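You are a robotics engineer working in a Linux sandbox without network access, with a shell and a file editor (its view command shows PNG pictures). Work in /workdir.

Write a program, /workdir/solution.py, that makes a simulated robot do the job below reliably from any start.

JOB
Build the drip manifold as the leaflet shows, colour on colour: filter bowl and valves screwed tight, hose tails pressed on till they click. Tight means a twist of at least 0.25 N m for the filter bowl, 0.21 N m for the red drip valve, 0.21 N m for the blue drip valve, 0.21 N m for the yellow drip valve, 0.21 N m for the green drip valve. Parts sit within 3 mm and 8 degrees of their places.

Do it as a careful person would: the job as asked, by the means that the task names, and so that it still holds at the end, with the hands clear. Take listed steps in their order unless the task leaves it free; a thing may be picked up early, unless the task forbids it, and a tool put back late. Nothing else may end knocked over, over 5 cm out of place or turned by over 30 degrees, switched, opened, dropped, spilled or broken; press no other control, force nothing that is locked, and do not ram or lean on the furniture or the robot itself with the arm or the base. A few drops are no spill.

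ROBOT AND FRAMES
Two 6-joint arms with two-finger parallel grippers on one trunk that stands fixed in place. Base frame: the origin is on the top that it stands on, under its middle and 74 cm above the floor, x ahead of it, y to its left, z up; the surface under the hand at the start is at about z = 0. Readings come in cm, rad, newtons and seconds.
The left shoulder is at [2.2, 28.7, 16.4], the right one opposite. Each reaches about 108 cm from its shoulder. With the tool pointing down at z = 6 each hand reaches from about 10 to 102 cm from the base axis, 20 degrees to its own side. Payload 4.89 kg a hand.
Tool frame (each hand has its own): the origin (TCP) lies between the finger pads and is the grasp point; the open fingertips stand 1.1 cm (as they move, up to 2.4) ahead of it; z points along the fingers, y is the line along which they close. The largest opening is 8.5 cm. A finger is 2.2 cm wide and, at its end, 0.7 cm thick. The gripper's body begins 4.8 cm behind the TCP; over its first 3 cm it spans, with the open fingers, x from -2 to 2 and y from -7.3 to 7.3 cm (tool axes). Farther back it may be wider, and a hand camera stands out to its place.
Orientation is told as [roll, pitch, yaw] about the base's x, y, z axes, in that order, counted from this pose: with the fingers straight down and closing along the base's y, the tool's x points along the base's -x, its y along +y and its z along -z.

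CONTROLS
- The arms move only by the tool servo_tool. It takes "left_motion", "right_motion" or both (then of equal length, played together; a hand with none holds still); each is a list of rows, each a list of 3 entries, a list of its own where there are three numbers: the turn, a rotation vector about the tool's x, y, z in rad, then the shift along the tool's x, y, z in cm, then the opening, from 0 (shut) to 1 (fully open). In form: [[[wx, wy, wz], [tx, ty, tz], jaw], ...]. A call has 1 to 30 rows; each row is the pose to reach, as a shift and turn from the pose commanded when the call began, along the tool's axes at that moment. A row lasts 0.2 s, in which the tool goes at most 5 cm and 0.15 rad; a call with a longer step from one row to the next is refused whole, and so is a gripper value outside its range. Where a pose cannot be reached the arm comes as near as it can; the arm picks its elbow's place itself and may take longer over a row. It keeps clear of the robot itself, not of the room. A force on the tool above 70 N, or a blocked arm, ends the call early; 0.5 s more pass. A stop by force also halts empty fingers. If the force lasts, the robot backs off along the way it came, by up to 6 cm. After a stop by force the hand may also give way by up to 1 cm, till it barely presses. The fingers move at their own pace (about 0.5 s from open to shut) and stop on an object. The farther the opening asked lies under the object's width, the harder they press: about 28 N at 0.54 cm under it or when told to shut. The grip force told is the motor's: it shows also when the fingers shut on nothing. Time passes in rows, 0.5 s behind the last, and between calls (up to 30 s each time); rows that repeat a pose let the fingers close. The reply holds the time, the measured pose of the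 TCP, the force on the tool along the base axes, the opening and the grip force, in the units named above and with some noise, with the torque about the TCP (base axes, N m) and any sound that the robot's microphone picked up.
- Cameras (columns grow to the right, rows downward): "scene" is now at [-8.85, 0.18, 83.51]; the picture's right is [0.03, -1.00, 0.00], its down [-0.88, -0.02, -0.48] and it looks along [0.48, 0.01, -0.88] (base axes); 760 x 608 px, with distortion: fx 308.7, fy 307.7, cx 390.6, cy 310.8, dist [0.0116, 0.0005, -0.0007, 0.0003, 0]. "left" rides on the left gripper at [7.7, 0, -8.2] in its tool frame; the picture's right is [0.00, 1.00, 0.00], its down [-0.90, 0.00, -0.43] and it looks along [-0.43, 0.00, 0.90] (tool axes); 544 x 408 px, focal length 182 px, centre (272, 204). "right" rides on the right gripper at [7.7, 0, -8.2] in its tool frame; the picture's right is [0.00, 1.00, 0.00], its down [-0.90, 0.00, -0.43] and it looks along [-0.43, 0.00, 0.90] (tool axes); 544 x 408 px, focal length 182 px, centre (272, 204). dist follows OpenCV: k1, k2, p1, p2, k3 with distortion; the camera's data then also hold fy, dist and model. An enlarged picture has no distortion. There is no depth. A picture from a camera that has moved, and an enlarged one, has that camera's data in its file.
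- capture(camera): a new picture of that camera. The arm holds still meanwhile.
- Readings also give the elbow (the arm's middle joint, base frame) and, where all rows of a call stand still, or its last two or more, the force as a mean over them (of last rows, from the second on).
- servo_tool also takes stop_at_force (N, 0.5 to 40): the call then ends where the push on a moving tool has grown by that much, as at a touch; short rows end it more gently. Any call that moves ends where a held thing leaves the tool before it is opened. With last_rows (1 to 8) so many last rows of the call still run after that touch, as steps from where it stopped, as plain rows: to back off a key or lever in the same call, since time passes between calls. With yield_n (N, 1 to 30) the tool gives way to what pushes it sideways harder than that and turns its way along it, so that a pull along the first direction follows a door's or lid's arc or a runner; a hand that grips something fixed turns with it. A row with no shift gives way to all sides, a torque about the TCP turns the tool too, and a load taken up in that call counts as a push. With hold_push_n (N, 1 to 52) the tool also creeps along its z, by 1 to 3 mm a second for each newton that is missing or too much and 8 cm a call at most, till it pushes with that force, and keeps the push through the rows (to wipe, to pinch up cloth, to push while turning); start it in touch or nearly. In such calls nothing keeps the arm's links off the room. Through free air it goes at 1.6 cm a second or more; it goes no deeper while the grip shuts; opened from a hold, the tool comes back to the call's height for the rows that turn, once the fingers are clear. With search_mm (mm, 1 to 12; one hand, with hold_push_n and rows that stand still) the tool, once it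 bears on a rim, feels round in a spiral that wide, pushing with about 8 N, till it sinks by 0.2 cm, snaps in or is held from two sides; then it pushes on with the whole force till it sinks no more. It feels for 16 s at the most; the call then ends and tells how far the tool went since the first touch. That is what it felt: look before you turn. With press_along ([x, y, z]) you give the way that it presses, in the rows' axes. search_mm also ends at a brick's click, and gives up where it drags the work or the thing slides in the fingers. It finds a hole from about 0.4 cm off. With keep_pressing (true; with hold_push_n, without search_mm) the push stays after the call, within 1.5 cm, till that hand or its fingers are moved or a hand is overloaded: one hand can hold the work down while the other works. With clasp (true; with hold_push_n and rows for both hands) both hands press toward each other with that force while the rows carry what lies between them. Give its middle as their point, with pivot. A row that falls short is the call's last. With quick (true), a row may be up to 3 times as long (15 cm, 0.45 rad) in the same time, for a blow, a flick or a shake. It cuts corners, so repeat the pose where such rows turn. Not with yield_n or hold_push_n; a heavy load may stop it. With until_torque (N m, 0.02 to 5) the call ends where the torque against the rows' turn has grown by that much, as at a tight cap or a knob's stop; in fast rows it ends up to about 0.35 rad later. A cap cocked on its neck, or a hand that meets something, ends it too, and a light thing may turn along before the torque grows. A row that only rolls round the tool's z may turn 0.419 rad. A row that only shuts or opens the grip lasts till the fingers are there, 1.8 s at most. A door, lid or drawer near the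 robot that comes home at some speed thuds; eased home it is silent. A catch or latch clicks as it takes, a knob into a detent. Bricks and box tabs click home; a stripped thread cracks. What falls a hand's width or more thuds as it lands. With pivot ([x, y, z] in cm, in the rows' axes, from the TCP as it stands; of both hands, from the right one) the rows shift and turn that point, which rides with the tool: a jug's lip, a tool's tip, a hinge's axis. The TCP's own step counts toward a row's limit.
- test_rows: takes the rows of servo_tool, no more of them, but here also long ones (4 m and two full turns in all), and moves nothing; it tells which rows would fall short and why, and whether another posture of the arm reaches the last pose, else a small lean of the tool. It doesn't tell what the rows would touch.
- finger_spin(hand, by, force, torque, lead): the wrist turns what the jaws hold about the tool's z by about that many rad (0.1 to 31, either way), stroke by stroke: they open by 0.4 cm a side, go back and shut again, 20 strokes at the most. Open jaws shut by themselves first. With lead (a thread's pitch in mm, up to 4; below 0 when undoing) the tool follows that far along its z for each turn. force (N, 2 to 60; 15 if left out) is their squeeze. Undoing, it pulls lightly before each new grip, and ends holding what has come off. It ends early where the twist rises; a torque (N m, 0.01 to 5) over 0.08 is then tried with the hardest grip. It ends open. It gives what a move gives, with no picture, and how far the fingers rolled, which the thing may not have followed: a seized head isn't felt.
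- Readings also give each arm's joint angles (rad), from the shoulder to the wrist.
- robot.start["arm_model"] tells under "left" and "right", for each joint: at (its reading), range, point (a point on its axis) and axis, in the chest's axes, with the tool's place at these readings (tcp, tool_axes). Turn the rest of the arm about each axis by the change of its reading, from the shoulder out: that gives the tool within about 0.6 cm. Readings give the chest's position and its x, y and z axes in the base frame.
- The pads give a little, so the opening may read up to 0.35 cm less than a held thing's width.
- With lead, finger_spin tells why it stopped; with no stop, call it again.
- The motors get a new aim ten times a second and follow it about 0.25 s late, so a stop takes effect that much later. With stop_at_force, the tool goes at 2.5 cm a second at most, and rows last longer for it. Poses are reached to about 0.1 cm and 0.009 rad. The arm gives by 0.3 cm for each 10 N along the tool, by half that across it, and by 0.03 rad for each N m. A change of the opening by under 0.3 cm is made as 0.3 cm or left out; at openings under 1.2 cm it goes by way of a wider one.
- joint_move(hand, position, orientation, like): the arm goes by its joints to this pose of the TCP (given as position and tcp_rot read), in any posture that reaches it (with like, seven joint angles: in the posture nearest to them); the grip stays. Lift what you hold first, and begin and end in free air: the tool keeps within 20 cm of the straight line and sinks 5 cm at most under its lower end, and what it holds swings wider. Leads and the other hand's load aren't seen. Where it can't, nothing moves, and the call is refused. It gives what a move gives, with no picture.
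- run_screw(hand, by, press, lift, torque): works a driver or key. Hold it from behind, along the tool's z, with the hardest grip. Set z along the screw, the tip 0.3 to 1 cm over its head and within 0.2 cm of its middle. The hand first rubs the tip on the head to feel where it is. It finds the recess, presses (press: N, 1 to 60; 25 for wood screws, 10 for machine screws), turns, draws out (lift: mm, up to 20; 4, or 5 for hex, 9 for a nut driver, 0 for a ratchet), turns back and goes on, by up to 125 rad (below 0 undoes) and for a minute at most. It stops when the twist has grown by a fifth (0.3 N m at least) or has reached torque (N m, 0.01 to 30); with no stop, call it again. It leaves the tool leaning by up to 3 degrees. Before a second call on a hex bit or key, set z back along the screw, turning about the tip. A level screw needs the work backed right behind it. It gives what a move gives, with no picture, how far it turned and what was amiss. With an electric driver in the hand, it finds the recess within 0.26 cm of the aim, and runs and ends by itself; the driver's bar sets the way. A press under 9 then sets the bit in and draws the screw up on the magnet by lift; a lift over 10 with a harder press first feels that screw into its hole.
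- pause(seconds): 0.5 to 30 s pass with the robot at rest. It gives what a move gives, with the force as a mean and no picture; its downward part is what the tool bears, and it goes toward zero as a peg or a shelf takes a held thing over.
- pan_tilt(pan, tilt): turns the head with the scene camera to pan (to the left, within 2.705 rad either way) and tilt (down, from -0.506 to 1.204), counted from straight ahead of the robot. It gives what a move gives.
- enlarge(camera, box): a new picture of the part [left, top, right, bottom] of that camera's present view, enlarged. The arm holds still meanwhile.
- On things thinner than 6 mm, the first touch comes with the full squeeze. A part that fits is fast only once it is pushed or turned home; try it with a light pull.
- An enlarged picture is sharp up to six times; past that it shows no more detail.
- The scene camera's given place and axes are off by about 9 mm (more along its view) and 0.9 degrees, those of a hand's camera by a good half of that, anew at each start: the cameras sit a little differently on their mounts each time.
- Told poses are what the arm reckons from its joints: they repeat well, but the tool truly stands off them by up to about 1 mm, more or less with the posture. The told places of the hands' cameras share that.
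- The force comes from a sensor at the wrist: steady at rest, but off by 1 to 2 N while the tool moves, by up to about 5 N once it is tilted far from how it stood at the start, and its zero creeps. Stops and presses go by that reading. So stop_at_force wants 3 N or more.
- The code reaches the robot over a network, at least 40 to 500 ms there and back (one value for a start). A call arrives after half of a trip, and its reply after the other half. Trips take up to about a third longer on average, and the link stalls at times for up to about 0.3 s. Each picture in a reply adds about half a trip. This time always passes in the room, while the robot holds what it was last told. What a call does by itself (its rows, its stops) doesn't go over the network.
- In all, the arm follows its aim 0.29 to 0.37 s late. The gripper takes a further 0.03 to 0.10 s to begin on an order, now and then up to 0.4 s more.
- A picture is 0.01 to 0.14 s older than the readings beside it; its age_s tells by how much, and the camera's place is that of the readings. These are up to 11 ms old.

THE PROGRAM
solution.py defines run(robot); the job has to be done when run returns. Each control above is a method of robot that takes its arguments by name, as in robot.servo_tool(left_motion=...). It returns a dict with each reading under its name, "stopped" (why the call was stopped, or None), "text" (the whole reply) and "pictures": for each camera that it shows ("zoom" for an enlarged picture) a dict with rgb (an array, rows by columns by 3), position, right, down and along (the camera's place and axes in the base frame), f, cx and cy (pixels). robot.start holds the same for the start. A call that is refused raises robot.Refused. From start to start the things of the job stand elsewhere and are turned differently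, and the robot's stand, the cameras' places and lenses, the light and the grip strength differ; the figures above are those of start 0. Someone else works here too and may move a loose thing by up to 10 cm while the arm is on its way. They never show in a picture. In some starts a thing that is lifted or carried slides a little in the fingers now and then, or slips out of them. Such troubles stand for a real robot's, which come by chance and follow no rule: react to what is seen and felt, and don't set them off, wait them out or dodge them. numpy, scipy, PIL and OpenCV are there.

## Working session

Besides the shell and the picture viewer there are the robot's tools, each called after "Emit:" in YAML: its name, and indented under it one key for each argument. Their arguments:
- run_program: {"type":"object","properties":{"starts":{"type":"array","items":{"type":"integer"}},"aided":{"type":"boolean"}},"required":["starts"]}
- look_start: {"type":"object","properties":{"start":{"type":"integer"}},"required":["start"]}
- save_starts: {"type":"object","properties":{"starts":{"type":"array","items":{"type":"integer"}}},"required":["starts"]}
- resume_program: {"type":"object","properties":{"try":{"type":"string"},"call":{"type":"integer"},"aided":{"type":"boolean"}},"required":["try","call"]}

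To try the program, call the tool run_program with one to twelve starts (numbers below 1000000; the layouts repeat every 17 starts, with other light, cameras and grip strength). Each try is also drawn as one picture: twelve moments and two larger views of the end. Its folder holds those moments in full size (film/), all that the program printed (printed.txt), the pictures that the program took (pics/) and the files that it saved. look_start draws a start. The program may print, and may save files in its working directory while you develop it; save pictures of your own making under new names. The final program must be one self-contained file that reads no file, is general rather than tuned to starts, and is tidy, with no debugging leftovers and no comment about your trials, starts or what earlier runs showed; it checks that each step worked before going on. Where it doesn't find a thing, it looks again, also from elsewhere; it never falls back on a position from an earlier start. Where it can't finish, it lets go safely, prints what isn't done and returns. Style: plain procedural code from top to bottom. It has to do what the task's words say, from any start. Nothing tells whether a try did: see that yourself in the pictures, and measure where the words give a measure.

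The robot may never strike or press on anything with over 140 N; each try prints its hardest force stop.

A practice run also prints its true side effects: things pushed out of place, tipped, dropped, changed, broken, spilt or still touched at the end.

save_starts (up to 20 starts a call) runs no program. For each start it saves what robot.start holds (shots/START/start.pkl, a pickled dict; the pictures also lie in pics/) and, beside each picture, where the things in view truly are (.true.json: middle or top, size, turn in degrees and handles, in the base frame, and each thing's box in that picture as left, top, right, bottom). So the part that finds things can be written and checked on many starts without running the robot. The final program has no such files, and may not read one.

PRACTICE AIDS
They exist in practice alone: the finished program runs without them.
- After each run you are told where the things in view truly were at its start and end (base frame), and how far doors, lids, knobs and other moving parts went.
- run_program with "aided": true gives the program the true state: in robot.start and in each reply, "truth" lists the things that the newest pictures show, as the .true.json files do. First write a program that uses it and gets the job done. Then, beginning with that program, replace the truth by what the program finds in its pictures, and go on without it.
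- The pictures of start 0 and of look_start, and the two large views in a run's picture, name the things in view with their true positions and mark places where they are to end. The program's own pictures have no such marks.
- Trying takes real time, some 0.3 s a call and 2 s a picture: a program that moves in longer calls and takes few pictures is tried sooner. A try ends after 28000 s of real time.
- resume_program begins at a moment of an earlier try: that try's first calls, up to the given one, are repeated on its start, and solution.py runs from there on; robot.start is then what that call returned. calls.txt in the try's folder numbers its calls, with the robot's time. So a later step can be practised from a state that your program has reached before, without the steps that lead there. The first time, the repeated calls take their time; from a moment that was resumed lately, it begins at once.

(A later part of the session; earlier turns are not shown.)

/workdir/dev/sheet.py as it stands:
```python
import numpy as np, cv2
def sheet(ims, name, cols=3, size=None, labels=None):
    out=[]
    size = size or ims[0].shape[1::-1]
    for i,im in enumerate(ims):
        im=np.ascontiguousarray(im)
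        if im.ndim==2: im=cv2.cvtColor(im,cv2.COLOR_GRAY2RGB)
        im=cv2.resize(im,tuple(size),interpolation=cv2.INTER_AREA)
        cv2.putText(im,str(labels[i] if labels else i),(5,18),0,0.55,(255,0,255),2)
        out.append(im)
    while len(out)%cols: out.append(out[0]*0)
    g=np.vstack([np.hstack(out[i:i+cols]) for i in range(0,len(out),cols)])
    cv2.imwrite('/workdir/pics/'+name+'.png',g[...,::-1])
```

Emit:
run_program:
  starts: [0,7,4,2]
  aided: true

```text
start 0: the program ran to its end; ended at 265 s after 137 calls; force stops 0; side effects: none; picture: runs/008_start0/film.png
truly, at the start (base frame, cm): manifold board middle [32.3, 2.0, 4.0], turned -90.0 degrees; filter seal middle [44.8, 23.5, 1.9], turned -90.0 degrees; filter screen middle [42.7, 37.3, 3.7], turned 103.0 degrees; valve washer middle [36.8, 31.0, 1.9], turned -90.0 degrees; valve washer middle [36.8, 23.5, 1.9], turned -90.0 degrees; valve washer middle [29.8, 31.0, 1.9], turned -90.0 degrees; valve washer middle [29.8, 23.5, 1.9], turned -90.0 degrees; filter bowl middle [33.6, 38.4, 4.3], turned -16.0 degrees; red drip valve middle [52.6, -47.5, 1.4], turned 114.0 degrees; red hose tail middle [40.7, -20.1, 3.4], turned 106.0 degrees; blue drip valve middle [45.6, 14.1, 2.9], turned 167.0 degrees; blue hose tail middle [38.8, -46.7, 1.5], turned -9.0 degrees; yellow drip valve middle [35.7, -33.9, 3.8], turned -76.0 degrees; yellow hose tail middle [35.1, -25.7, 3.4], turned 65.0 degrees; green drip valve middle [46.0, -24.0, 3.8], turned 160.0 degrees; green hose tail middle [52.8, -31.7, 1.4], turned -99.0 degrees
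truly, at the end (base frame, cm): manifold board middle [32.2, 1.9, 4.0], turned -90.0 degrees; filter seal middle [44.8, 23.5, 1.9], turned -90.0 degrees; filter screen middle [42.7, 37.3, 3.7], turned 103.0 degrees; valve washer middle [36.8, 31.0, 1.9], turned -90.0 degrees; valve washer middle [28.8, -8.0, 6.4], turned 177.0 degrees; valve washer middle [29.8, 31.0, 1.9], turned -90.0 degrees; valve washer middle [28.8, -1.3, 6.4], turned 180.0 degrees; filter bowl middle [33.6, 38.4, 4.3], turned -16.0 degrees; red drip valve middle [52.6, -47.5, 1.4], turned 114.0 degrees; red hose tail middle [40.7, -20.1, 3.4], turned 106.0 degrees; blue drip valve middle [45.6, 14.1, 2.9], turned 167.0 degrees; blue hose tail middle [38.8, -46.7, 1.5], turned -9.0 degrees; yellow drip valve middle [28.9, -1.4, 9.5], turned 25.0 degrees; yellow hose tail middle [28.9, -1.4, 13.3], turned 158.0 degrees; green drip valve middle [28.8, -7.9, 9.5], turned -172.0 degrees; green hose tail middle [52.8, -31.7, 1.4], turned -99.0 degrees
.1 None [] {}
  step 216.2 [28.79, -7.84, 8.93] [0.002, 0.004, -1.716] F [0.1, -1.7, 14.0] T [-0.12, -0.21, 0.42] g 3.11 27.5 None [] {}
   TRUE [('green drip valve', [28.8, -7.9, 9.5], -172.0, 0)]
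   TRUE [('manifold board', [32.2, 1.9, 4.0], -90.0, 0)]
gripped 231.1 [35.1, -25.64, 4.2] [-0.002, 0.0, 0.002] F [0.1, 0.2, 0.7] T [-0.03, 0.01, 0.0] g 2.88 27.8 None [] {}
touch 242.1 [28.83, -1.28, 15.04] [0.002, 0.002, 1.569] F [-1.1, 0.0, 1.0] T [-0.08, 0.05, -0.01] g 2.88 27.2 stopped in row 8 (right hand): the force on the tool changed by as much as was asked; the commanded pose now lies on the row's line, as far along as the tool got ["stopped in row 8 (right hand): the force on the tool changed by as much as was asked; the commanded pose now lies on the row's line, as far along as the tool got"] {}
   TRUE [('yellow hose tail', [28.9, -1.3, 14.2], 155.0, 0)]
push6 244.4 [28.86, -1.3, 14.58] [0.005, 0.002, 1.569] F [-3.6, 0.3, 1.9] T [-0.06, 0.09, -0.02] g 2.88 27.7 None [] {}
push10 246.5 [28.83, -1.32, 14.04] [0.004, 0.002, 1.569] F [-5.5, -1.4, 9.7] T [-0.08, 0.11, 0.0] g 2.88 28.1 None [] {}
push14 248.5 [28.83, -1.32, 14.03] [0.002, 0.002, 1.569] F [-6.5, -2.8, 14.6] T [-0.04, 0.14, 0.0] g 2.88 28.2 None [] {}
push18 250.6 [28.83, -1.31, 14.03] [0.002, 0.002, 1.569] F [-7.3, -3.7, 20.1] T [-0.09, 0.17, -0.01] g 2.88 27.8 None [] {}
push22 252.6 [28.81, -1.3, 13.96] [0.003, 0.002, 1.569] F [-8.0, -3.8, 21.8] T [-0.11, 0.15, -0.02] g 2.88 28.0 None [] {}
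push26 254.7 [28.84, -1.26, 13.62] [0.001, -0.002, 1.569] F [-7.5, -0.6, 22.4] T [0.01, 0.18, -0.03] g 2.88 27.8 None [] {}
push30 256.8 [28.84, -1.22, 12.97] [0.001, -0.002, 1.569] F [-9.0, -1.1, 24.3] T [-0.07, 0.15, -0.04] g 2.88 27.3 None [] {}
   TRUE [('yellow hose tail', [28.8, -1.3, 13.2], 158.0, 0)]
relax 258.2 [28.84, -1.22, 12.96] [0.001, -0.002, 1.569] F [-8.5, -0.9, 21.5] T [-0.08, 0.12, -0.03] g 2.88 27.2 None [] {}
pull 261.1 [28.86, -1.26, 13.01] [0.003, -0.002, 1.569] F [-0.6, -0.2, 0.9] T [0.0, 0.01, 0.0] g 2.88 27.4 stopped in row 11 (right hand): the force on the tool changed by as much as was asked; the commanded pose now lies on the row's line, as far along as the tool got ["stopped in row 11 (right hand): the force on the tool changed by as much as was asked; the commanded pose now lies on the row's line, as far along as the tool got"] {}
   TRUE [('yellow hose tail', [28.9, -1.3, 13.3], 158.0, 0)]
   TRUE [('yellow hose tail', [28.9, -1.4, 13.3], 158.0, 0)]
T1 339.542432308197

start 7: the program ran to its end; ended at 183 s after 110 calls; force stops 2, the hardest at 102 N; side effects: none; picture: runs/008_start7/film.png
truly, at the start (base frame, cm): manifold board middle [32.3, 2.0, 4.0], turned -90.0 degrees; filter seal middle [44.8, 23.5, 1.9], turned -90.0 degrees; filter screen middle [48.8, 33.3, 3.7], turned 30.0 degrees; valve washer middle [36.8, 31.0, 1.9], turned -90.0 degrees; valve washer middle [36.8, 23.5, 1.9], turned -90.0 degrees; valve washer middle [29.8, 31.0, 1.9], turned -90.0 degrees; valve washer middle [29.8, 23.5, 1.9], turned -90.0 degrees; filter bowl middle [38.0, 41.0, 4.3], turned -55.0 degrees; red drip valve middle [54.2, -24.3, 1.4], turned 81.0 degrees; red hose tail middle [38.3, -24.2, 3.4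], turned 39.0 degrees; blue drip valve middle [47.8, -6.0, 2.9], turned -148.0 degrees; blue hose tail middle [55.4, -37.8, 1.3], turned 96.0 degrees; yellow drip valve middle [30.9, -36.8, 3.8], turned 10.0 degrees; yellow hose tail middle [29.2, -16.7, 3.4], turned -2.0 degrees; green drip valve middle [38.8, -36.6, 3.8], turned 65.0 degrees; green hose tail middle [37.6, -31.2, 3.4], turned 44.0 degrees
truly, at the end (base frame, cm): manifold board middle [32.3, 2.1, 4.0], turned -90.0 degrees; filter seal middle [44.9, 23.4, 1.9], turned -86.0 degrees; filter screen middle [36.9, 8.7, 9.0], turned 29.0 degrees; valve washer middle [36.8, 31.0, 1.9], turned -90.0 degrees; valve washer middle [36.8, 23.5, 1.9], turned -90.0 degrees; valve washer middle [29.8, 31.0, 1.9], turned -90.0 degrees; valve washer middle [29.8, 23.5, 1.9], turned -90.0 degrees; filter bowl middle [36.9, 8.7, 10.0], turned 3.0 degrees; red drip valve middle [54.2, -24.3, 1.4], turned 81.0 degrees; red hose tail middle [38.3, -24.2, 3.4], turned 39.0 degrees; blue drip valve middle [47.8, -6.0, 2.9], turned -148.0 degrees; blue hose tail middle [55.4, -37.8, 1.3], turned 96.0 degrees; yellow drip valve middle [30.9, -36.8, 3.8], turned 10.0 degrees; yellow hose tail middle [29.2, -16.7, 3.4], turned -2.0 degrees; green drip valve middle [38.8, -36.6, 3.8], turned 65.0 degrees; green hose tail middle [37.6, -31.2, 3.4], turned 44.0 degrees
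.4 [36.93, 8.76, 9.38] [0.005, -0.002, -1.687] F [-4.0, 5.6, 14.4] T [-0.36, -0.02, 1.32] g 5.47 35.6 None ['stops so far: 2, the hardest at 102 N'] {}
  step 164.7 [36.94, 8.77, 9.46] [0.005, 0.0, -1.797] F [-3.6, 6.1, 15.8] T [-0.16, 0.05, 0.91] g 5.35 35.2 None ['stops so far: 2, the hardest at 102 N'] {}
  step 165.8 [36.95, 8.75, 9.41] [0.002, 0.007, -1.896] F [0.0, 3.5, 12.5] T [0.01, 0.07, 0.91] g 5.44 35.8 None ['stops so far: 2, the hardest at 102 N'] {}
  step 166.9 [36.96, 8.78, 9.36] [0.004, -0.002, -1.997] F [1.0, 5.4, 12.5] T [-0.15, 0.2, 1.01] g 5.47 35.7 None ['stops so far: 2, the hardest at 102 N'] {}
  step 168.1 [36.98, 8.78, 9.36] [0.003, 0.0, -2.086] F [0.8, 6.1, 15.9] T [-0.18, 0.36, 1.22] g 5.52 35.9 None ['stops so far: 2, the hardest at 102 N'] {}
  step 169.2 [36.99, 8.76, 9.41] [0.001, 0.007, -2.209] F [0.4, 4.2, 15.8] T [-0.11, 0.03, 0.55] g 5.44 36.0 None ['stops so far: 2, the hardest at 102 N'] {}
  step 170.4 [37.03, 8.78, 9.43] [0.002, 0.002, -2.297] F [-1.8, 6.8, 17.2] T [-0.31, 0.03, 1.05] g 5.35 34.8 None ['stops so far: 2, the hardest at 102 N'] {}
  step 171.5 [37.05, 8.77, 9.42] [0.002, 0.01, -2.389] F [1.2, 3.1, 14.9] T [0.13, 0.02, 1.27] g 5.4 35.9 None ['stops so far: 2, the hardest at 102 N'] {}
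  step 172.6 [37.07, 8.76, 9.41] [0.004, 0.009, -2.492] F [1.9, 3.1, 12.6] T [0.03, 0.06, 1.08] g 5.47 35.8 None ['stops so far: 2, the hardest at 102 N'] {}
  step 173.8 [37.03, 8.71, 9.4] [0.003, 0.007, -2.609] F [-0.1, 2.5, 15.1] T [-0.15, 0.09, 0.58] g 5.47 35.9 None ['stops so far: 2, the hardest at 102 N'] {}
  step 174.9 [37.06, 8.71, 9.37] [0.002, 0.012, -2.702] F [3.0, 0.6, 14.1] T [0.15, 0.12, 0.72] g 5.44 35.6 None ['stops so far: 2, the hardest at 102 N'] {}
  step 176.0 [37.09, 8.7, 9.4] [0.002, 0.007, -2.787] F [2.4, 1.8, 14.6] T [-0.06, 0.03, 1.28] g 5.4 35.6 None ['stops so far: 2, the hardest at 102 N'] {}
  step 177.1 [37.08, 8.68, 9.45] [0.001, 0.012, -2.878] F [1.2, 1.8, 15.8] T [-0.12, -0.03, 1.49] g 5.4 35.3 None ['stops so far: 2, the hardest at 102 N'] {}
  step 178.2 [36.99, 8.67, 9.42] [0.0, 0.014, -3.0] F [-1.4, 1.0, 14.1] T [-0.11, -0.21, 0.77] g 5.47 35.8 None ['stops so far: 2, the hardest at 102 N'] {}
  step 179.4 [37.05, 8.67, 9.37] [-0.002, 0.009, -3.108] F [3.4, -1.6, 11.3] T [-0.14, -0.03, 0.68] g 5.47 36.1 None ['stops so far: 2, the hardest at 102 N'] {}
   TRUE [('filter bowl', [36.9, 8.7, 10.0], 3.0, 0)]
   TRUE [('manifold board', [32.3, 2.1, 4.0], -90.0, 0)]
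T1 226.96892309188843

start 4: the program ran to its end; ended at 85 s after 59 calls; force stops 0; side effects: none; picture: runs/008_start4/film.png
truly, at the start (base frame, cm): manifold board middle [32.3, 3.2, 4.0], turned -90.0 degrees; filter seal middle [44.8, 23.5, 1.9], turned -90.0 degrees; filter screen middle [41.6, 36.1, 3.7], turned 14.0 degrees; valve washer middle [36.8, 31.0, 1.9], turned -90.0 degrees; valve washer middle [36.8, 23.5, 1.9], turned -90.0 degrees; valve washer middle [29.8, 31.0, 1.9], turned -90.0 degrees; valve washer middle [29.8, 23.5, 1.9], turned -90.0 degrees; filter bowl middle [49.6, 46.9, 3.9], turned -15.0 degrees; red drip valve middle [38.3, -39.1, 3.8], turned 103.0 degrees; red hose tail middle [28.7, -26.5, 3.4], turned 116.0 degrees; blue drip valve middle [46.5, -2.2, 2.9], turned -163.0 degrees; blue hose tail middle [37.4, -33.0, 3.4], turned -75.0 degrees; yellow drip valve middle [56.6, -38.9, 1.4], turned 58.0 degrees; yellow hose tail middle [38.6, -20.7, 3.4], turned -172.0 degrees; green drip valve middle [44.7, -24.6, 3.8], turned -90.0 degrees; green hose tail middle [55.8, -23.8, 1.3], turned -41.0 degrees
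truly, at the end (base frame, cm): manifold board middle [32.3, 3.2, 4.0], turned -90.0 degrees; filter seal middle [44.8, 23.5, 1.9], turned -90.0 degrees; filter screen middle [41.6, 36.1, 3.7], turned 14.0 degrees; valve washer middle [36.8, 31.0, 1.9], turned -90.0 degrees; valve washer middle [36.8, 23.5, 1.9], turned -90.0 degrees; valve washer middle [29.8, 31.0, 1.9], turned -90.0 degrees; valve washer middle [29.8, 23.5, 1.9], turned -90.0 degrees; filter bowl middle [49.6, 46.9, 3.9], turned -15.0 degrees; red drip valve middle [38.3, -39.1, 3.8], turned 103.0 degrees; blue drip valve middle [46.5, -2.2, 2.9], turned -163.0 degrees; yellow drip valve middle [16.0, 4.4, 1.4], turned -118.0 degrees; yellow hose tail middle [38.6, -20.7, 3.4], turned -172.0 degrees; green drip valve middle [44.7, -24.6, 3.8], turned -90.0 degrees; green hose tail middle [55.8, -23.8, 1.3], turned -41.0 degrees; filter parts board middle [33.3, 32.0, 1.1], turned -90.0 degrees; valve parts board middle [33.3, -28.0, 0.9], turned -90.0 degrees
29516078
gripped 15.7 [55.3, -38.05, 2.74] [-0.004, 0.003, 2.586] F [0.4, -0.1, 1.1] T [-0.02, 0.01, 0.0] g 3.2 42.6 None [] {}
laid 28.0 [15.46, -2.04, 2.75] [0.0, -0.001, 1.569] F [0.0, 0.2, 1.1] T [0.01, -0.01, 0.0] g 3.2 42.9 stopped in row 8 (right hand): the force on the tool changed by as much as was asked; the commanded pose now lies on the row's line, as far along as the tool got ["stopped in row 8 (right hand): the force on the tool changed by as much as was asked; the commanded pose now lies on the row's line, as far along as the tool got"] {}
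tilted 31.1 [15.54, -3.07, 3.36] [0.002, -0.569, 1.567] F [0.7, 0.3, 0.3] T [-0.04, 0.13, 0.01] g 4.16 0.1 None [] {}
regrip 33.3 [15.53, -3.06, 3.34] [0.002, -0.569, 1.567] F [0.9, 0.2, 0.2] T [-0.03, 0.16, 0.02] g 3.24 43.2 None [] {}
   TRUE [('yellow drip valve', [15.5, -3.7, 1.4], -14.0, 97)]
swung 38.1 [15.51, -0.52, 6.3] [-0.007, 0.944, 1.573] F [-0.8, -1.3, 0.4] T [0.14, -0.13, 0.16] g 3.24 42.8 None [] {}
   TRUE [('yellow drip valve', [15.5, -2.5, 6.8], 59.0, 11)]
stood 39.5 [15.53, -0.53, 6.1] [-0.007, 0.943, 1.571] F [-0.6, -1.2, 0.8] T [0.18, -0.11, 0.14] g 3.24 42.9 None [] {}
   TRUE [('yellow drip valve', [15.5, -2.5, 6.6], 59.0, 11)]
   TRUE [('yellow drip valve', [17.1, 2.2, 1.4], -153.0, 96)]
colour at [ 53.804 -23.915   2.6  ] {'name': 'green hose tail', 'centre': [55.8, -23.8, 1.3], 'size': [2.9, 2.9, 5.0], 'yaw': -41.0, 'tilt': 104, 'foot_top_z': [-0.9, 3.6]}
[ 0.755 -0.656 -0.   ] [ 0.998  0.058 -0.65 ]
yaw -0.715584993317675
gripped 56.7 [54.92, -23.0, 5.68] [0.002, 0.003, -0.716] F [0.3, -0.1, 0.1] T [0.0, 0.03, 0.0] g 0.0 33.2 None [] {}
laid 67.8 [15.47, -2.03, 2.43] [0.004, 0.002, 1.572] F [-0.1, 0.2, 0.8] T [-0.03, -0.05, -0.01] g 0.0 32.9 None [] {}
tilted 71.3 [15.48, -0.48, 2.95] [-0.014, 0.878, 1.562] F [-0.3, -3.7, 6.3] T [0.32, -0.28, 0.08] g 3.8 0.4 None [] {}
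regrip 73.5 [15.48, -0.44, 2.78] [-0.009, 0.879, 1.567] F [-0.3, -1.8, 1.8] T [0.24, -0.1, 0.12] g 0.0 33.4 None [] {}
   TRUE [('green hose tail', [55.8, -23.8, 1.3], -41.0, 104)]
swung 78.5 [15.58, -3.09, 6.64] [0.0, -0.611, 1.569] F [0.7, 0.2, 0.3] T [-0.04, 0.12, -0.01] g 0.0 33.6 None [] {}
   TRUE [('green hose tail', [55.8, -23.8, 1.3], -41.0, 104)]
stood 79.9 [15.52, -3.1, 6.48] [0.002, -0.618, 1.567] F [0.8, 0.2, 0.7] T [-0.07, 0.13, -0.01] g 0.0 34.0 None [] {}
   TRUE [('green hose tail', [55.8, -23.8, 1.3], -41.0, 104)]
   TRUE [('green hose tail', [55.8, -23.8, 1.3], -41.0, 104)]
T1 107.82746434211731

start 2: the program ran to its end; ended at 193 s after 125 calls; force stops 0; side effects: none; picture: runs/008_start2/film.png
truly, at the start (base frame, cm): manifold board middle [32.3, 2.0, 4.0], turned -90.0 degrees; filter seal middle [44.8, 23.5, 1.9], turned -90.0 degrees; filter screen middle [49.0, 34.0, 3.7], turned 70.0 degrees; valve washer middle [36.8, 31.0, 1.9], turned -90.0 degrees; valve washer middle [36.8, 23.5, 1.9], turned -90.0 degrees; valve washer middle [29.8, 31.0, 1.9], turned -90.0 degrees; valve washer middle [29.8, 23.5, 1.9], turned -90.0 degrees; filter bowl middle [40.6, 47.1, 4.0], turned 179.0 degrees; red drip valve middle [44.2, -29.9, 3.8], turned 12.0 degrees; red hose tail middle [27.9, -24.9, 3.4], turned 21.0 degrees; blue drip valve middle [47.6, 3.2, 2.9], turned -104.0 degrees; blue hose tail middle [30.5, -40.2, 3.4], turned -62.0 degrees; yellow drip valve middle [48.1, -37.4, 3.8], turned 40.0 degrees; yellow hose tail middle [42.9, -24.5, 3.4], turned 151.0 degrees; green drip valve middle [39.4, -41.3, 3.8], turned -30.0 degrees; green hose tail middle [41.8, -34.9, 3.4], turned -87.0 degrees
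truly, at the end (base frame, cm): manifold board middle [32.3, 1.9, 4.0], turned -90.0 degrees; filter seal middle [44.8, 23.5, 1.9], turned -90.0 degrees; filter screen middle [49.0, 34.0, 3.7], turned 70.0 degrees; valve washer middle [36.8, 31.0, 1.9], turned -90.0 degrees; valve washer middle [36.8, 23.5, 1.9], turned -90.0 degrees; valve washer middle [29.8, 31.0, 1.9], turned -90.0 degrees; valve washer middle [28.9, -1.4, 6.4], turned 161.0 degrees; filter bowl middle [40.6, 47.1, 4.0], turned 179.0 degrees; red drip valve middle [44.2, -29.9, 3.8], turned 11.0 degrees; red hose tail middle [27.9, -24.9, 3.4], turned 21.0 degrees; blue drip valve middle [47.6, 3.2, 2.9], turned -104.0 degrees; blue hose tail middle [30.5, -40.2, 3.4], turned -62.0 degrees; yellow drip valve middle [28.9, -1.3, 9.5], turned 163.0 degrees; yellow hose tail middle [28.9, -1.4, 13.1], turned -120.0 degrees; green drip valve middle [39.4, -41.3, 3.8], turned -30.0 degrees; green hose tail middle [41.8, -34.9, 3.4], turned -87.0 degrees
7.51] [-0.005, -0.001, 0.894] F [-4.0, 1.8, 15.7] T [0.07, 0.05, 0.7] g 3.2 35.6 None [] {}
   TRUE [('yellow drip valve', [28.9, -1.3, 9.5], 163.0, 0)]
   TRUE [('manifold board', [32.3, 1.9, 4.0], -90.0, 0)]
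gripped 162.3 [42.96, -24.56, 4.62] [0.004, -0.002, 0.004] F [0.8, 0.6, 5.5] T [-0.19, -0.07, 0.03] g 2.88 35.3 None [] {}
touch 172.8 [28.89, -1.27, 14.5] [-0.001, 0.005, 1.569] F [-0.5, -0.4, 1.4] T [0.05, -0.06, -0.01] g 2.88 35.7 stopped in row 10 (right hand): the force on the tool changed by as much as was asked; the commanded pose now lies on the row's line, as far along as the tool got ["stopped in row 10 (right hand): the force on the tool changed by as much as was asked; the commanded pose now lies on the row's line, as far along as the tool got"] {}
   TRUE [('yellow hose tail', [28.9, -1.4, 13.3], -120.0, 1)]
push6 174.8 [28.89, -1.27, 14.49] [-0.001, 0.003, 1.569] F [-0.9, -1.1, 6.1] T [-0.02, 0.03, -0.01] g 2.88 35.5 None [] {}
push10 176.7 [28.89, -1.27, 14.48] [-0.001, 0.005, 1.569] F [-2.3, -2.3, 10.8] T [-0.02, 0.0, -0.01] g 2.88 35.9 None [] {}
push14 178.6 [28.89, -1.27, 14.47] [-0.001, 0.005, 1.569] F [-2.7, -2.8, 13.7] T [-0.05, 0.02, 0.0] g 2.88 35.7 None [] {}
push18 180.5 [28.89, -1.27, 14.47] [-0.001, 0.005, 1.569] F [-3.9, -4.0, 18.8] T [-0.05, 0.05, -0.01] g 2.88 35.7 None [] {}
push22 182.4 [28.89, -1.26, 14.39] [-0.001, 0.005, 1.569] F [-4.0, -4.0, 21.0] T [-0.13, 0.1, -0.02] g 2.88 35.7 None [] {}
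push26 184.3 [28.9, -1.2, 14.02] [-0.003, 0.003, 1.569] F [-4.7, -3.4, 22.4] T [-0.13, 0.01, -0.03] g 2.88 35.6 None [] {}
push30 186.2 [28.87, -1.21, 13.3] [-0.001, 0.002, 1.571] F [-4.5, -1.2, 23.0] T [-0.05, 0.13, 0.0] g 2.88 35.8 None ['heard: snap'] {'heard': 'snap'}
   TRUE [('yellow hose tail', [28.9, -1.4, 13.1], -120.0, 0)]
relax 187.2 [28.87, -1.21, 13.3] [-0.001, 0.002, 1.571] F [-4.2, -0.9, 20.7] T [-0.05, 0.1, 0.0] g 2.88 35.9 None [] {}
pull 190.0 [28.87, -1.21, 13.3] [-0.001, 0.0, 1.569] F [-0.4, 0.2, 0.6] T [-0.01, -0.04, -0.02] g 2.88 35.8 stopped in row 11 (right hand): the force on the tool changed by as much as was asked; the commanded pose now lies on the row's line, as far along as the tool got ["stopped in row 11 (right hand): the force on the tool changed by as much as was asked; the commanded pose now lies on the row's line, as far along as the tool got"] {}
   TRUE [('yellow hose tail', [28.9, -1.4, 13.1], -120.0, 0)]
   TRUE [('yellow hose tail', [28.9, -1.4, 13.1], -120.0, 0)]
T1 279.32060861587524
```

```bash
cd /workdir && c(){ sed -e 's/None \[\] {}//' -e 's/\["stopped.*//' -e "s/\['stopped.*//" -e 's/; the commanded.*//' $1 | cut -c1-230; }; echo == 2; c runs/008_start2/printed.txt | grep -v ' back' | head -56; echo == 7; c runs/008_start7/printed.txt | head -34
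```

```text
== 2
gripped 9.4 [29.81, 23.48, 3.92] [-0.002, 0.0, 0.0] F [0.4, -0.1, 0.3] T [0.02, 0.06, 0.0] g 3.31 35.8 
above 17.6 [28.89, -1.27, 10.71] [-0.003, 0.007, -1.572] F [0.0, -0.2, 0.4] T [0.0, 0.0, 0.01] g 3.31 35.3 
down 20.6 [28.92, -1.37, 8.43] [-0.002, -0.003, -1.573] F [-0.2, -0.3, 0.9] T [0.01, -0.01, 0.0] g 3.31 36.0 stopped in row 11 (left hand): the force on the tool changed by as much as was asked
   TRUE [('valve washer', [28.9, -1.3, 6.4], 180.0, 0)]
gripped 35.4 [48.1, -37.37, 4.1] [0.002, 0.005, -0.874] F [-0.4, 0.4, 1.0] T [-0.08, -0.07, 0.0] g 3.2 35.7 
above 45.5 [28.91, -1.29, 11.78] [-0.002, 0.002, 2.199] F [-0.4, 0.2, 0.2] T [-0.04, -0.07, -0.01] g 3.2 35.7 
down 47.4 [28.9, -1.25, 10.85] [0.0, -0.002, 2.199] F [-0.5, -0.1, 0.2] T [0.02, -0.09, -0.01] g 3.2 36.2 stopped in row 6 (right hand): the force on the tool changed by as much as was asked
search 52.0 [28.81, -1.26, 10.32] [0.0, 0.0, 2.199] F [-0.8, -0.5, 1.5] T [0.09, -0.05, 0.0] g 3.2 35.4 stopped in row 3 (right hand): it sank and bears again, or is held from two sides
stroke 55.1 [28.95, -1.42, 10.23] [-0.002, -0.009, -0.948] F [2.9, -6.5, 3.1] T [-0.05, -0.03, 0.04] g 3.2 35.8 
stroke 63.0 [28.96, -1.46, 10.01] [-0.002, -0.007, -0.944] F [2.1, -7.4, 3.9] T [-0.19, -0.09, 0.03] g 3.2 36.0 
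stroke 69.9 [28.94, -1.41, 9.8] [0.0, -0.009, -0.944] F [1.2, -8.1, 6.6] T [-0.06, -0.02, 0.02] g 3.2 35.8 
stroke 76.9 [28.95, -1.42, 9.58] [0.0, -0.007, -0.941] F [2.7, -7.1, 3.7] T [-0.05, -0.07, 0.01] g 3.2 36.2 
stroke 84.3 [28.93, -1.45, 9.37] [0.0, -0.009, -0.946] F [2.4, -6.8, 4.5] T [-0.25, -0.01, 0.02] g 3.2 36.2 
stroke 92.0 [28.88, -1.47, 9.17] [0.001, -0.007, -0.918] F [-1.0, 0.1, 0.3] T [-0.03, -0.05, -0.09] g 3.2 35.9 stopped in row 8 (right hand): the torque grew by the amount asked
  step 93.1 [28.88, -1.47, 9.14] [0.002, -0.007, -1.004] F [-4.4, -4.4, 18.9] T [-0.1, 0.05, 0.22] g 3.2 35.8 
  step 94.2 [28.89, -1.46, 9.02] [0.002, -0.007, -1.105] F [-3.5, -3.1, 12.0] T [-0.04, 0.03, 0.17] g 3.2 35.7 
  step 95.3 [28.87, -1.45, 8.95] [0.002, -0.007, -1.206] F [-3.5, -3.7, 12.7] T [0.01, 0.06, 0.15] g 3.17 35.8 
  step 96.4 [28.86, -1.45, 8.92] [0.002, -0.007, -1.306] F [-3.5, -3.8, 14.0] T [-0.05, 0.01, 0.33] g 3.13 36.2 
  step 97.5 [28.85, -1.45, 8.91] [0.002, -0.009, -1.407] F [-3.9, -3.7, 13.8] T [-0.06, 0.04, 0.23] g 3.13 35.5 
  step 98.5 [28.85, -1.46, 8.9] [0.0, -0.009, -1.504] F [-6.7, -3.7, 15.3] T [-0.09, 0.03, 0.31] g 3.13 35.7 
  step 99.7 [28.84, -1.46, 8.9] [0.002, -0.008, -1.6] F [-5.7, -3.1, 14.0] T [-0.13, 0.28, 0.38] g 3.13 35.2 
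  step 100.8 [28.83, -1.46, 8.9] [0.004, -0.009, -1.696] F [-6.3, -3.7, 15.0] T [-0.13, 0.25, 0.38] g 3.13 35.9 
  step 101.8 [28.81, -1.48, 8.9] [0.004, -0.009, -1.801] F [-6.7, -4.0, 14.5] T [-0.1, 0.19, 0.42] g 3.13 36.0 
  step 103.0 [28.8, -1.47, 8.86] [0.005, -0.002, -1.899] F [-5.4, -4.5, 11.6] T [0.13, 0.25, 0.47] g 3.17 36.0 
  step 104.0 [28.83, -1.41, 8.85] [0.004, -0.002, -1.998] F [-5.6, -2.2, 14.1] T [-0.03, 0.08, 0.37] g 3.17 35.8 
  step 109.6 [28.85, -1.36, 8.37] [-0.012, 0.002, 1.038] F [-4.4, -0.4, 13.2] T [-0.08, 0.04, 0.35] g 3.28 35.9 
  step 110.8 [28.92, -1.3, 8.32] [-0.011, -0.003, 0.936] F [-4.1, 3.8, 9.9] T [-0.04, -0.15, 0.16] g 3.28 35.7 
  step 111.9 [28.94, -1.32, 8.33] [0.0, -0.002, 0.838] F [-1.8, -2.6, 17.3] T [0.19, 0.29, 0.33] g 3.28 35.7 
  step 113.0 [28.92, -1.38, 8.39] [-0.004, -0.002, 0.74] F [-3.5, -0.5, 15.7] T [-0.02, 0.02, 0.3] g 3.24 36.0 
  step 114.1 [28.81, -1.42, 8.4] [-0.012, -0.011, 0.647] F [-6.0, -0.2, 13.1] T [-0.26, -0.34, 0.65] g 3.24 35.9 
  step 115.2 [28.85, -1.37, 8.37] [-0.019, -0.009, 0.548] F [-5.6, 1.4, 12.4] T [-0.27, -0.39, 0.48] g 3.28 35.8 
  step 116.3 [28.86, -1.37, 8.35] [-0.023, -0.014, 0.443] F [-3.9, 0.2, 12.6] T [-0.45, -0.47, 0.45] g 3.31 35.8 
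  step 117.4 [28.83, -1.36, 8.26] [-0.026, -0.016, 0.342] F [-4.0, 0.6, 12.4] T [-0.53, -0.54, 0.44] g 3.35 35.5 
  step 118.5 [28.79, -1.34, 8.2] [-0.024, -0.012, 0.241] F [-6.9, 1.9, 12.2] T [-0.68, -0.47, 0.33] g 3.35 35.4 
  step 119.6 [28.82, -1.32, 8.11] [-0.028, -0.012, 0.136] F [-5.5, 1.9, 13.3] T [-0.7, -0.29, 0.29] g 3.31 35.7 
  step 120.7 [28.89, -1.35, 8.07] [-0.024, -0.014, 0.038] F [-3.8, 3.0, 11.8] T [-0.94, -0.35, 0.38] g 3.31 35.3 
  step 121.8 [28.88, -1.34, 7.99] [-0.019, -0.011, -0.059] F [-3.3, 2.8, 12.2] T [-0.74, -0.18, 0.24] g 3.31 36.3 
  step 122.9 [28.84, -1.35, 7.95] [-0.016, -0.016, -0.157] F [-6.5, 1.6, 13.6] T [-0.71, -0.21, 0.5] g 3.31 35.6 
  step 124.0 [28.83, -1.35, 7.89] [-0.017, -0.018, -0.258] F [-6.2, 2.3, 13.5] T [-0.82, -0.17, 0.4] g 3.35 36.0 
  step 125.1 [28.84, -1.33, 7.82] [-0.023, -0.012, -0.365] F [-4.7, 2.5, 12.4] T [-0.73, 0.02, 0.28] g 3.31 35.8 
  step 126.2 [28.89, -1.37, 7.72] [-0.021, -0.019, -0.461] F [-1.5, 3.1, 10.6] T [-0.75, -0.04, 0.39] g 3.24 35.7 
  step 127.3 [28.82, -1.33, 7.65] [-0.014, -0.016, -0.558] F [-6.3, 2.5, 12.8] T [-0.69, 0.02, 0.47] g 3.28 35.7 
  step 128.3 [28.78, -1.32, 7.57] [-0.014, -0.014, -0.653] F [-6.9, 3.0, 12.8] T [-0.66, 0.01, 0.42] g 3.28 35.7 
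  step 129.4 [28.78, -1.33, 7.53] [-0.006, -0.016, -0.756] F [-5.9, 0.9, 10.6] T [-0.42, -0.02, 0.44] g 3.28 36.2 
  step 130.6 [28.81, -1.36, 7.52] [-0.002, -0.017, -0.857] F [-6.7, -0.1, 13.4] T [-0.34, -0.16, 0.36] g 3.24 35.1 
  step 131.7 [28.85, -1.39, 7.51] [0.002, -0.014, -0.958] F [-5.7, 0.6, 13.8] T [-0.31, -0.03, 0.26] g 3.2 35.8 
  step 132.8 [28.85, -1.4, 7.51] [0.005, -0.01, -1.045] F [-6.3, -0.6, 16.7] T [-0.08, 0.02, 0.72] g 3.17 35.7 
  step 133.9 [28.86, -1.44, 7.5] [0.007, -0.012, -1.156] F [-3.3, -0.9, 15.7] T [-0.14, 0.0, 0.57] g 3.24 35.2 
  step 135.0 [28.86, -1.43, 7.5] [0.007, -0.009, -1.253] F [-6.3, -0.8, 15.6] T [-0.01, 0.02, 0.51] g 3.28 36.3 
  step 136.1 [28.86, -1.47, 7.54] [0.009, -0.014, -1.356] F [-3.0, -3.6, 16.6] T [-0.29, 0.05, 0.49] g 3.28 36.1 
  step 137.2 [28.85, -1.46, 7.53] [0.009, -0.005, -1.456] F [-5.4, -2.8, 14.5] T [0.01, 0.05, 0.54] g 3.24 35.4 
  step 138.2 [28.84, -1.41, 7.53] [0.009, 0.002, -1.559] F [-5.2, -3.3, 13.8] T [0.07, 0.03, 0.51] g 3.2 35.6 
  step 139.3 [28.83, -1.44, 7.53] [0.009, -0.001, -1.656] F [-6.1, -4.0, 16.8] T [-0.07, 0.07, 0.51] g 3.2 35.3 
  step 140.4 [28.82, -1.44, 7.52] [0.007, -0.002, -1.753] F [-5.9, -3.6, 14.0] T [-0.02, -0.04, 0.62] g 3.24 35.4 
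  step 141.5 [28.82, -1.43, 7.52] [0.007, 0.0, -1.852] F [-5.8, -3.4, 14.2] T [0.01, -0.04, 0.6] g 3.28 36.2 
  step 142.6 [28.82, -1.42, 7.52] [0.009, 0.003, -1.955] F [-6.3, -3.0, 14.6] T [-0.04, -0.07, 0.44] g 3.28 35.5 
== 7
gripped 8.7 [48.79, 33.31, 6.82] [0.007, -0.001, 0.0] F [0.1, -0.1, 0.6] T [0.01, 0.02, 0.0] g 2.76 35.6 
above 15.6 [36.95, 8.57, 14.08] [0.001, 0.004, 0.002] F [-0.2, -0.1, 0.1] T [0.03, -0.01, 0.0] g 2.76 36.1 
down 18.4 [36.9, 8.58, 12.1] [0.002, -0.005, -0.007] F [-0.8, -0.1, 0.9] T [0.01, -0.06, 0.01] g 2.76 36.0 stopped in row 10 (left hand): the force on the tool changed by as much as was asked
   TRUE [('filter screen', [36.9, 8.6, 9.0], 29.0, 0)]
gripped 30.1 [44.76, 23.51, 3.58] [0.007, -0.005, 0.0] F [-0.3, 0.0, 0.4] T [0.01, -0.05, 0.0] g 5.59 36.0 
above 36.6 [36.99, 8.51, 14.18] [-0.002, 0.002, 0.0] F [-0.2, 0.6, 1.3] T [-0.04, -0.04, 0.0] g 0.0 26.1 stopped in row 2 (left hand): the force on the tool passed its limit at 102 N (the readings are from after the stop)
down 37.8 [37.07, 8.46, 14.19] [0.0, 0.004, 0.0] F [-0.4, 0.4, 4.3] T [0.01, 0.03, 0.01] g 0.0 25.6 stopped in row 2 (left hand): the force on the tool changed by as much as was asked
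search 54.7 [37.35, 8.12, 14.23] [-0.002, -0.004, 0.0] F [2.2, 0.7, 5.5] T [0.01, -0.1, 0.0] g 0.0 26.0 None ['the left tool went since the first touch: [0.27, -0.32, 0.01]', 'stops so far: 2, the hardest at 102 N'] {}
   TRUE [('filter seal', [44.9, 23.4, 1.9], -86.0, 0)]
gripped 67.5 [37.98, 40.95, 5.95] [0.002, 0.0, 0.0] F [0.1, 0.2, 0.5] T [0.02, 0.0, 0.01] g 5.16 35.3 None ['stops so far: 2, the hardest at 102 N'] {}
above 74.9 [36.92, 8.63, 13.36] [0.0, -0.004, 1.003] F [0.1, -0.4, 0.1] T [0.05, 0.03, 0.0] g 5.16 35.7 None ['stops so far: 2, the hardest at 102 N'] {}
down 76.9 [36.92, 8.59, 12.26] [-0.002, 0.005, 1.003] F [-0.1, -0.1, 1.0] T [0.03, -0.02, 0.0] g 5.16 35.6 stopped in row 6 (left hand): the force on the tool changed by as much as was asked
stroke 79.4 [36.96, 8.67, 12.15] [0.001, 0.0, -2.141] F [-0.7, 3.3, 3.1] T [0.15, -0.21, 0.06] g 5.16 35.5 None ['stops so far: 2, the hardest at 102 N'] {}
 back 82.6 [36.92, 8.55, 12.01] [0.0, 0.002, 1.002] F [-0.1, -0.6, -0.1] T [0.09, 0.01, -0.01] g 5.96 0.0 None ['stops so far: 2, the hardest at 102 N'] {}
stroke 88.2 [36.97, 8.68, 11.94] [0.004, -0.002, -2.144] F [-0.7, 3.0, 3.4] T [0.18, -0.26, 0.04] g 5.16 35.8 None ['stops so far: 2, the hardest at 102 N'] {}
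 back 91.6 [36.9, 8.6, 11.79] [-0.002, 0.002, 1.0] F [-0.3, -0.5, 0.1] T [0.08, -0.04, 0.0] g 5.96 0.0 None ['stops so far: 2, the hardest at 102 N'] {}
stroke 96.7 [36.95, 8.7, 11.69] [0.001, 0.0, -2.145] F [-0.6, 3.6, 3.2] T [0.01, 0.0, 0.05] g 5.16 35.7 None ['stops so far: 2, the hardest at 102 N'] {}
 back 100.3 [36.93, 8.58, 11.55] [0.0, 0.004, 1.0] F [-0.1, -0.2, 0.2] T [0.03, 0.0, -0.01] g 5.96 0.0 None ['stops so far: 2, the hardest at 102 N'] {}
stroke 105.5 [36.89, 8.68, 11.48] [0.005, 0.0, -2.143] F [-1.9, 4.0, 3.1] T [0.03, -0.26, 0.03] g 5.16 35.4 None ['stops so far: 2, the hardest at 102 N'] {}
 back 108.8 [36.91, 8.59, 11.34] [-0.002, 0.008, 1.002] F [-0.3, -0.1, 0.1] T [0.02, -0.04, 0.01] g 5.96 0.1 None ['stops so far: 2, the hardest at 102 N'] {}
stroke 114.5 [36.89, 8.73, 11.26] [0.002, -0.002, -2.138] F [-2.5, 4.4, 5.5] T [0.16, -0.21, 0.03] g 5.16 35.4 None ['stops so far: 2, the hardest at 102 N'] {}
 back 117.8 [36.92, 8.6, 11.14] [-0.005, 0.003, 0.998] F [-0.2, -0.3, 0.2] T [0.04, -0.02, 0.0] g 5.96 0.0 None ['stops so far: 2, the hardest at 102 N'] {}
stroke 123.5 [36.87, 8.72, 11.05] [0.005, 0.004, -1.768] F [-1.6, 0.6, 0.4] T [-0.05, -0.03, -0.14] g 5.16 35.8 stopped in row 8 (left hand): the torque grew by the amount asked
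  step 124.6 [36.87, 8.72, 11.04] [0.005, 0.003, -1.861] F [-4.9, 2.8, 18.2] T [0.09, 0.14, 0.2] g 5.16 35.7 None ['stops so far: 2, the hardest at 102 N'] {}
  step 125.7 [36.88, 8.72, 11.04] [0.005, 0.003, -1.958] F [-4.1, 2.0, 13.3] T [0.08, 0.07, 0.28] g 5.16 35.5 None ['stops so far: 2, the hardest at 102 N'] {}
  step 126.8 [36.88, 8.71, 11.03] [0.005, 0.003, -2.061] F [-4.2, 1.8, 13.2] T [0.1, 0.06, 0.34] g 5.16 36.4 None ['stops so far: 2, the hardest at 102 N'] {}
  step 128.0 [36.89, 8.72, 11.02] [0.005, 0.007, -2.156] F [-4.0, 1.5, 13.0] T [0.14, 0.02, 0.37] g 5.16 35.8 None ['stops so far: 2, the hardest at 102 N'] {}
  step 129.1 [36.91, 8.74, 10.98] [0.004, 0.007, -2.253] F [-3.1, 1.5, 12.0] T [0.13, 0.16, 0.51] g 5.12 33.5 None ['stops so far: 2, the hardest at 102 N'] {}
  step 130.2 [36.93, 8.73, 10.88] [0.002, 0.005, -2.332] F [-4.1, 1.2, 12.5] T [0.08, 0.09, 1.07] g 5.12 32.9 None ['stops so far: 2, the hardest at 102 N'] {}
  step 131.3 [37.05, 8.79, 10.89] [0.002, 0.009, -2.442] F [-1.0, 4.2, 13.1] T [0.14, -0.03, 0.79] g 5.16 35.8 None ['stops so far: 2, the hardest at 102 N'] {}
  step 132.5 [36.86, 8.67, 10.89] [0.004, 0.009, -2.545] F [-3.8, -1.9, 12.8] T [0.09, 0.06, 0.7] g 5.21 35.7 None ['stops so far: 2, the hardest at 102 N'] {}
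  step 133.6 [37.0, 8.74, 10.89] [0.002, 0.01, -2.651] F [-1.4, 0.8, 12.3] T [0.05, -0.11, 0.52] g 5.16 35.9 None ['stops so far: 2, the hardest at 102 N'] {}
  step 134.7 [36.81, 8.62, 10.9] [0.002, 0.009, -2.751] F [-7.2, -1.2, 16.0] T [0.12, 0.1, 0.46] g 5.12 34.5 None ['stops so far: 2, the hardest at 102 N'] {}
  step 135.8 [36.96, 8.69, 10.9] [0.0, 0.008, -2.843] F [-4.1, -0.1, 15.3] T [-0.13, 0.07, 0.88] g 5.04 32.0 None ['stops so far: 2, the hardest at 102 N'] {}
```

```bash
cd /workdir && c(){ sed -e 's/None \[\] {}//' -e 's/\["stopped.*//' -e "s/\['stopped.*//" -e 's/; the commanded.*//' $1 | cut -c1-200; }; echo == 0; c runs/008_start0/printed.txt | sed -n '9,62p' | grep -v ' back'
```

```text
== 0
   TRUE [('valve washer', [28.8, -7.8, 6.4], 180.0, 0)]
gripped 69.5 [35.66, -33.91, 4.19] [0.002, 0.0, 0.244] F [-0.3, -0.4, 0.5] T [0.05, -0.05, 0.0] g 3.2 27.1 
above 78.7 [28.93, -1.29, 11.79] [-0.004, 0.0, 2.194] F [-0.7, -0.2, 0.3] T [0.02, -0.09, 0.0] g 3.2 27.8 
down 81.0 [28.85, -1.29, 10.44] [-0.002, 0.0, 2.202] F [0.1, -0.5, 0.4] T [0.06, 0.07, -0.03] g 3.2 27.7 stopped in row 7 (right hand): the force on the tool changed by as much as was asked
stroke 84.6 [28.74, -1.13, 10.35] [0.0, 0.009, -0.934] F [-6.8, 6.4, 2.5] T [0.15, 0.11, 0.03] g 3.2 27.2 
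stroke 92.4 [28.76, -1.13, 10.15] [-0.002, 0.01, -0.939] F [-7.1, 4.9, 3.0] T [0.24, -0.07, 0.03] g 3.2 27.6 
stroke 100.7 [28.79, -1.2, 9.87] [0.002, 0.004, -0.939] F [-4.1, 3.0, 4.3] T [0.09, -0.03, 0.05] g 3.2 27.9 
stroke 109.0 [28.76, -1.19, 9.7] [0.002, 0.01, -0.94] F [-3.7, 3.6, 2.2] T [0.15, -0.06, 0.02] g 3.2 27.8 
stroke 116.8 [28.77, -1.16, 9.46] [0.002, 0.007, -0.938] F [-6.8, 2.9, 3.1] T [0.18, -0.07, 0.03] g 3.2 27.7 
stroke 125.3 [28.76, -1.23, 9.25] [0.003, 0.005, -0.926] F [-1.2, 0.4, 1.2] T [-0.15, 0.0, -0.08] g 3.2 28.3 stopped in row 8 (right hand): the torque grew by the amount asked
  step 126.6 [28.76, -1.22, 9.22] [0.004, 0.005, -1.021] F [-3.4, -3.7, 18.5] T [-0.13, 0.13, 0.17] g 3.2 28.0 
  step 127.8 [28.76, -1.22, 9.13] [0.004, 0.004, -1.117] F [-2.5, -2.6, 11.5] T [-0.1, 0.06, 0.16] g 3.17 28.6 
  step 129.1 [28.78, -1.21, 9.08] [0.002, 0.003, -1.218] F [-3.6, -2.7, 14.5] T [-0.16, 0.03, 0.25] g 3.11 27.7 
  step 130.3 [28.79, -1.21, 9.06] [0.002, 0.004, -1.311] F [-3.4, -3.8, 14.3] T [0.03, 0.18, 0.29] g 3.11 27.6 
  step 131.5 [28.79, -1.2, 9.04] [0.002, 0.001, -1.406] F [-2.4, -2.0, 12.1] T [-0.08, -0.06, 0.51] g 3.11 27.5 
   TRUE [('yellow drip valve', [28.8, -1.4, 9.5], 25.0, 0)]
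   TRUE [('manifold board', [32.2, 2.0, 4.0], -90.0, 0)]
gripped 148.3 [46.01, -24.06, 4.18] [0.005, 0.001, 1.222] F [-0.1, 0.2, 0.8] T [-0.01, -0.01, 0.0] g 3.2 27.7 
above 156.1 [28.91, -7.87, 11.78] [0.0, -0.003, 2.194] F [0.0, 0.2, 0.2] T [-0.02, -0.01, 0.0] g 3.2 27.9 
down 158.0 [28.88, -7.88, 10.93] [0.002, -0.003, 2.194] F [-0.7, 0.1, -0.1] T [-0.05, -0.02, -0.01] g 3.2 27.9 stopped in row 6 (right hand): the force on the tool changed by as much as was asked
search 162.7 [28.85, -7.96, 10.4] [-0.002, -0.003, 2.194] F [0.2, 0.5, 0.6] T [-0.02, 0.03, -0.03] g 3.2 27.7 stopped in row 3 (right hand): it sank and bears again, or is held from two sides
stroke 166.2 [28.79, -7.84, 10.33] [0.0, 0.005, -0.944] F [-3.7, 3.7, 3.7] T [-0.03, 0.01, 0.02] g 3.2 28.1 
stroke 174.2 [28.77, -7.87, 10.1] [0.002, 0.007, -0.946] F [-3.7, 3.1, 3.1] T [0.03, 0.1, 0.01] g 3.2 28.1 
stroke 182.1 [28.76, -7.83, 9.89] [0.0, 0.005, -0.95] F [-3.6, 4.2, 3.4] T [-0.06, 0.01, 0.03] g 3.2 28.0 
stroke 189.9 [28.76, -7.83, 9.67] [0.0, 0.002, -0.946] F [-4.2, 3.4, 3.2] T [-0.01, 0.0, 0.03] g 3.2 27.9 
stroke 198.2 [28.77, -7.85, 9.42] [0.0, 0.005, -0.944] F [-5.6, 2.7, 5.9] T [-0.1, 0.01, 0.03] g 3.2 27.4 
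stroke 206.3 [28.73, -7.87, 9.16] [0.002, 0.007, -0.939] F [-0.4, 0.5, 1.2] T [0.02, 0.03, -0.13] g 3.2 27.8 stopped in row 8 (right hand): the torque grew by the amount asked
  step 207.5 [28.73, -7.86, 9.16] [0.001, 0.005, -1.021] F [-3.2, -2.8, 14.4] T [-0.06, 0.08, 0.23] g 3.2 28.2 
  step 208.8 [28.74, -7.85, 9.09] [0.002, 0.005, -1.121] F [-2.4, -1.8, 12.3] T [-0.09, 0.04, 0.18] g 3.2 27.9 
  step 210.0 [28.76, -7.86, 8.99] [0.002, 0.005, -1.22] F [-2.8, -1.5, 12.5] T [-0.12, 0.0, 0.19] g 3.17 28.2 
  step 211.2 [28.77, -7.87, 8.96] [0.002, 0.004, -1.316] F [-2.4, -2.1, 14.0] T [0.01, 0.19, 0.22] g 3.11 28.2 
  step 212.4 [28.77, -7.86, 8.94] [0.002, 0.003, -1.417] F [-2.6, -1.5, 14.0] T [-0.14, 0.08, 0.25] g 3.11 27.6 
  step 213.7 [28.78, -7.86, 8.94] [0.002, 0.003, -1.513] F [-2.2, -2.0, 14.5] T [-0.1, 0.1, 0.3] g 3.11 27.6 
  step 214.9 [28.78, -7.86, 8.94] [0.002, 0.003, -1.613] F [-1.8, -1.4, 14.4] T [-0.14, 0.13, 0.32] g 3.11 28.1 
  step 216.2 [28.79, -7.84, 8.93] [0.002, 0.004, -1.716] F [0.1, -1.7, 14.0] T [-0.12, -0.21, 0.42] g 3.11 27.5 
   TRUE [('green drip valve', [28.8, -7.9, 9.5], -172.0, 0)]
   TRUE [('manifold board', [32.2, 1.9, 4.0], -90.0, 0)]
gripped 231.1 [35.1, -25.64, 4.2] [-0.002, 0.0, 0.002] F [0.1, 0.2, 0.7] T [-0.03, 0.01, 0.0] g 2.88 27.8 
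touch 242.1 [28.83, -1.28, 15.04] [0.002, 0.002, 1.569] F [-1.1, 0.0, 1.0] T [-0.08, 0.05, -0.01] g 2.88 27.2 stopped in row 8 (right hand): the force on the tool changed by as much as was asked
   TRUE [('yellow hose tail', [28.9, -1.3, 14.2], 155.0, 0)]
push6 244.4 [28.86, -1.3, 14.58] [0.005, 0.002, 1.569] F [-3.6, 0.3, 1.9] T [-0.06, 0.09, -0.02] g 2.88 27.7 
push10 246.5 [28.83, -1.32, 14.04] [0.004, 0.002, 1.569] F [-5.5, -1.4, 9.7] T [-0.08, 0.11, 0.0] g 2.88 28.1 
push14 248.5 [28.83, -1.32, 14.03] [0.002, 0.002, 1.569] F [-6.5, -2.8, 14.6] T [-0.04, 0.14, 0.0] g 2.88 28.2 
push18 250.6 [28.83, -1.31, 14.03] [0.002, 0.002, 1.569] F [-7.3, -3.7, 20.1] T [-0.09, 0.17, -0.01] g 2.88 27.8 
```

```bash
cd /workdir && sed -n '14,32p;48,60p' runs/008_start4/calls.txt | cut -c1-330; echo; sed -n '14,26p' runs/008_start7/calls.txt | cut -c1-300; python - <<'E'
import sys; sys.path.insert(0,'dev')
import pickle
from sheet import sheet
P=pickle.load(open('runs/008_start4/pics.pkl','rb'))
sheet([p['rgb'] for p in P],'a',3,(560,420))
E
```

```text
14 28.0 s servo_tool
15 29.2 s servo_tool
16 31.1 s servo_tool
17 32.1 s servo_tool
18 33.3 s servo_tool
19 33.5 s capture
20 33.7 s enlarge
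21 34.8 s servo_tool
22 38.1 s servo_tool
23 38.2 s capture
24 39.5 s servo_tool
25 39.7 s capture
26 39.9 s enlarge
27 41.2 s servo_tool
28 42.2 s servo_tool
29 44.5 s servo_tool
30 44.6 s capture
31 48.0 s servo_tool
32 48.1 s enlarge
48 73.7 s capture
49 74.0 s enlarge
50 75.0 s servo_tool
51 78.5 s servo_tool
52 78.7 s capture
53 79.9 s servo_tool
54 80.1 s capture
55 80.4 s enlarge
56 81.7 s servo_tool
57 82.7 s servo_tool
58 84.6 s servo_tool
59 84.8 s capture

14 20.9 s servo_tool
15 21.0 s capture
16 22.8 s servo_tool
17 24.4 s servo_tool
18 25.5 s pause
19 26.4 s servo_tool
20 28.4 s servo_tool
21 30.1 s servo_tool
22 31.2 s servo_tool
23 32.9 s servo_tool
24 34.3 s servo_tool
25 35.4 s pause
26 36.6 s servo_tool
```

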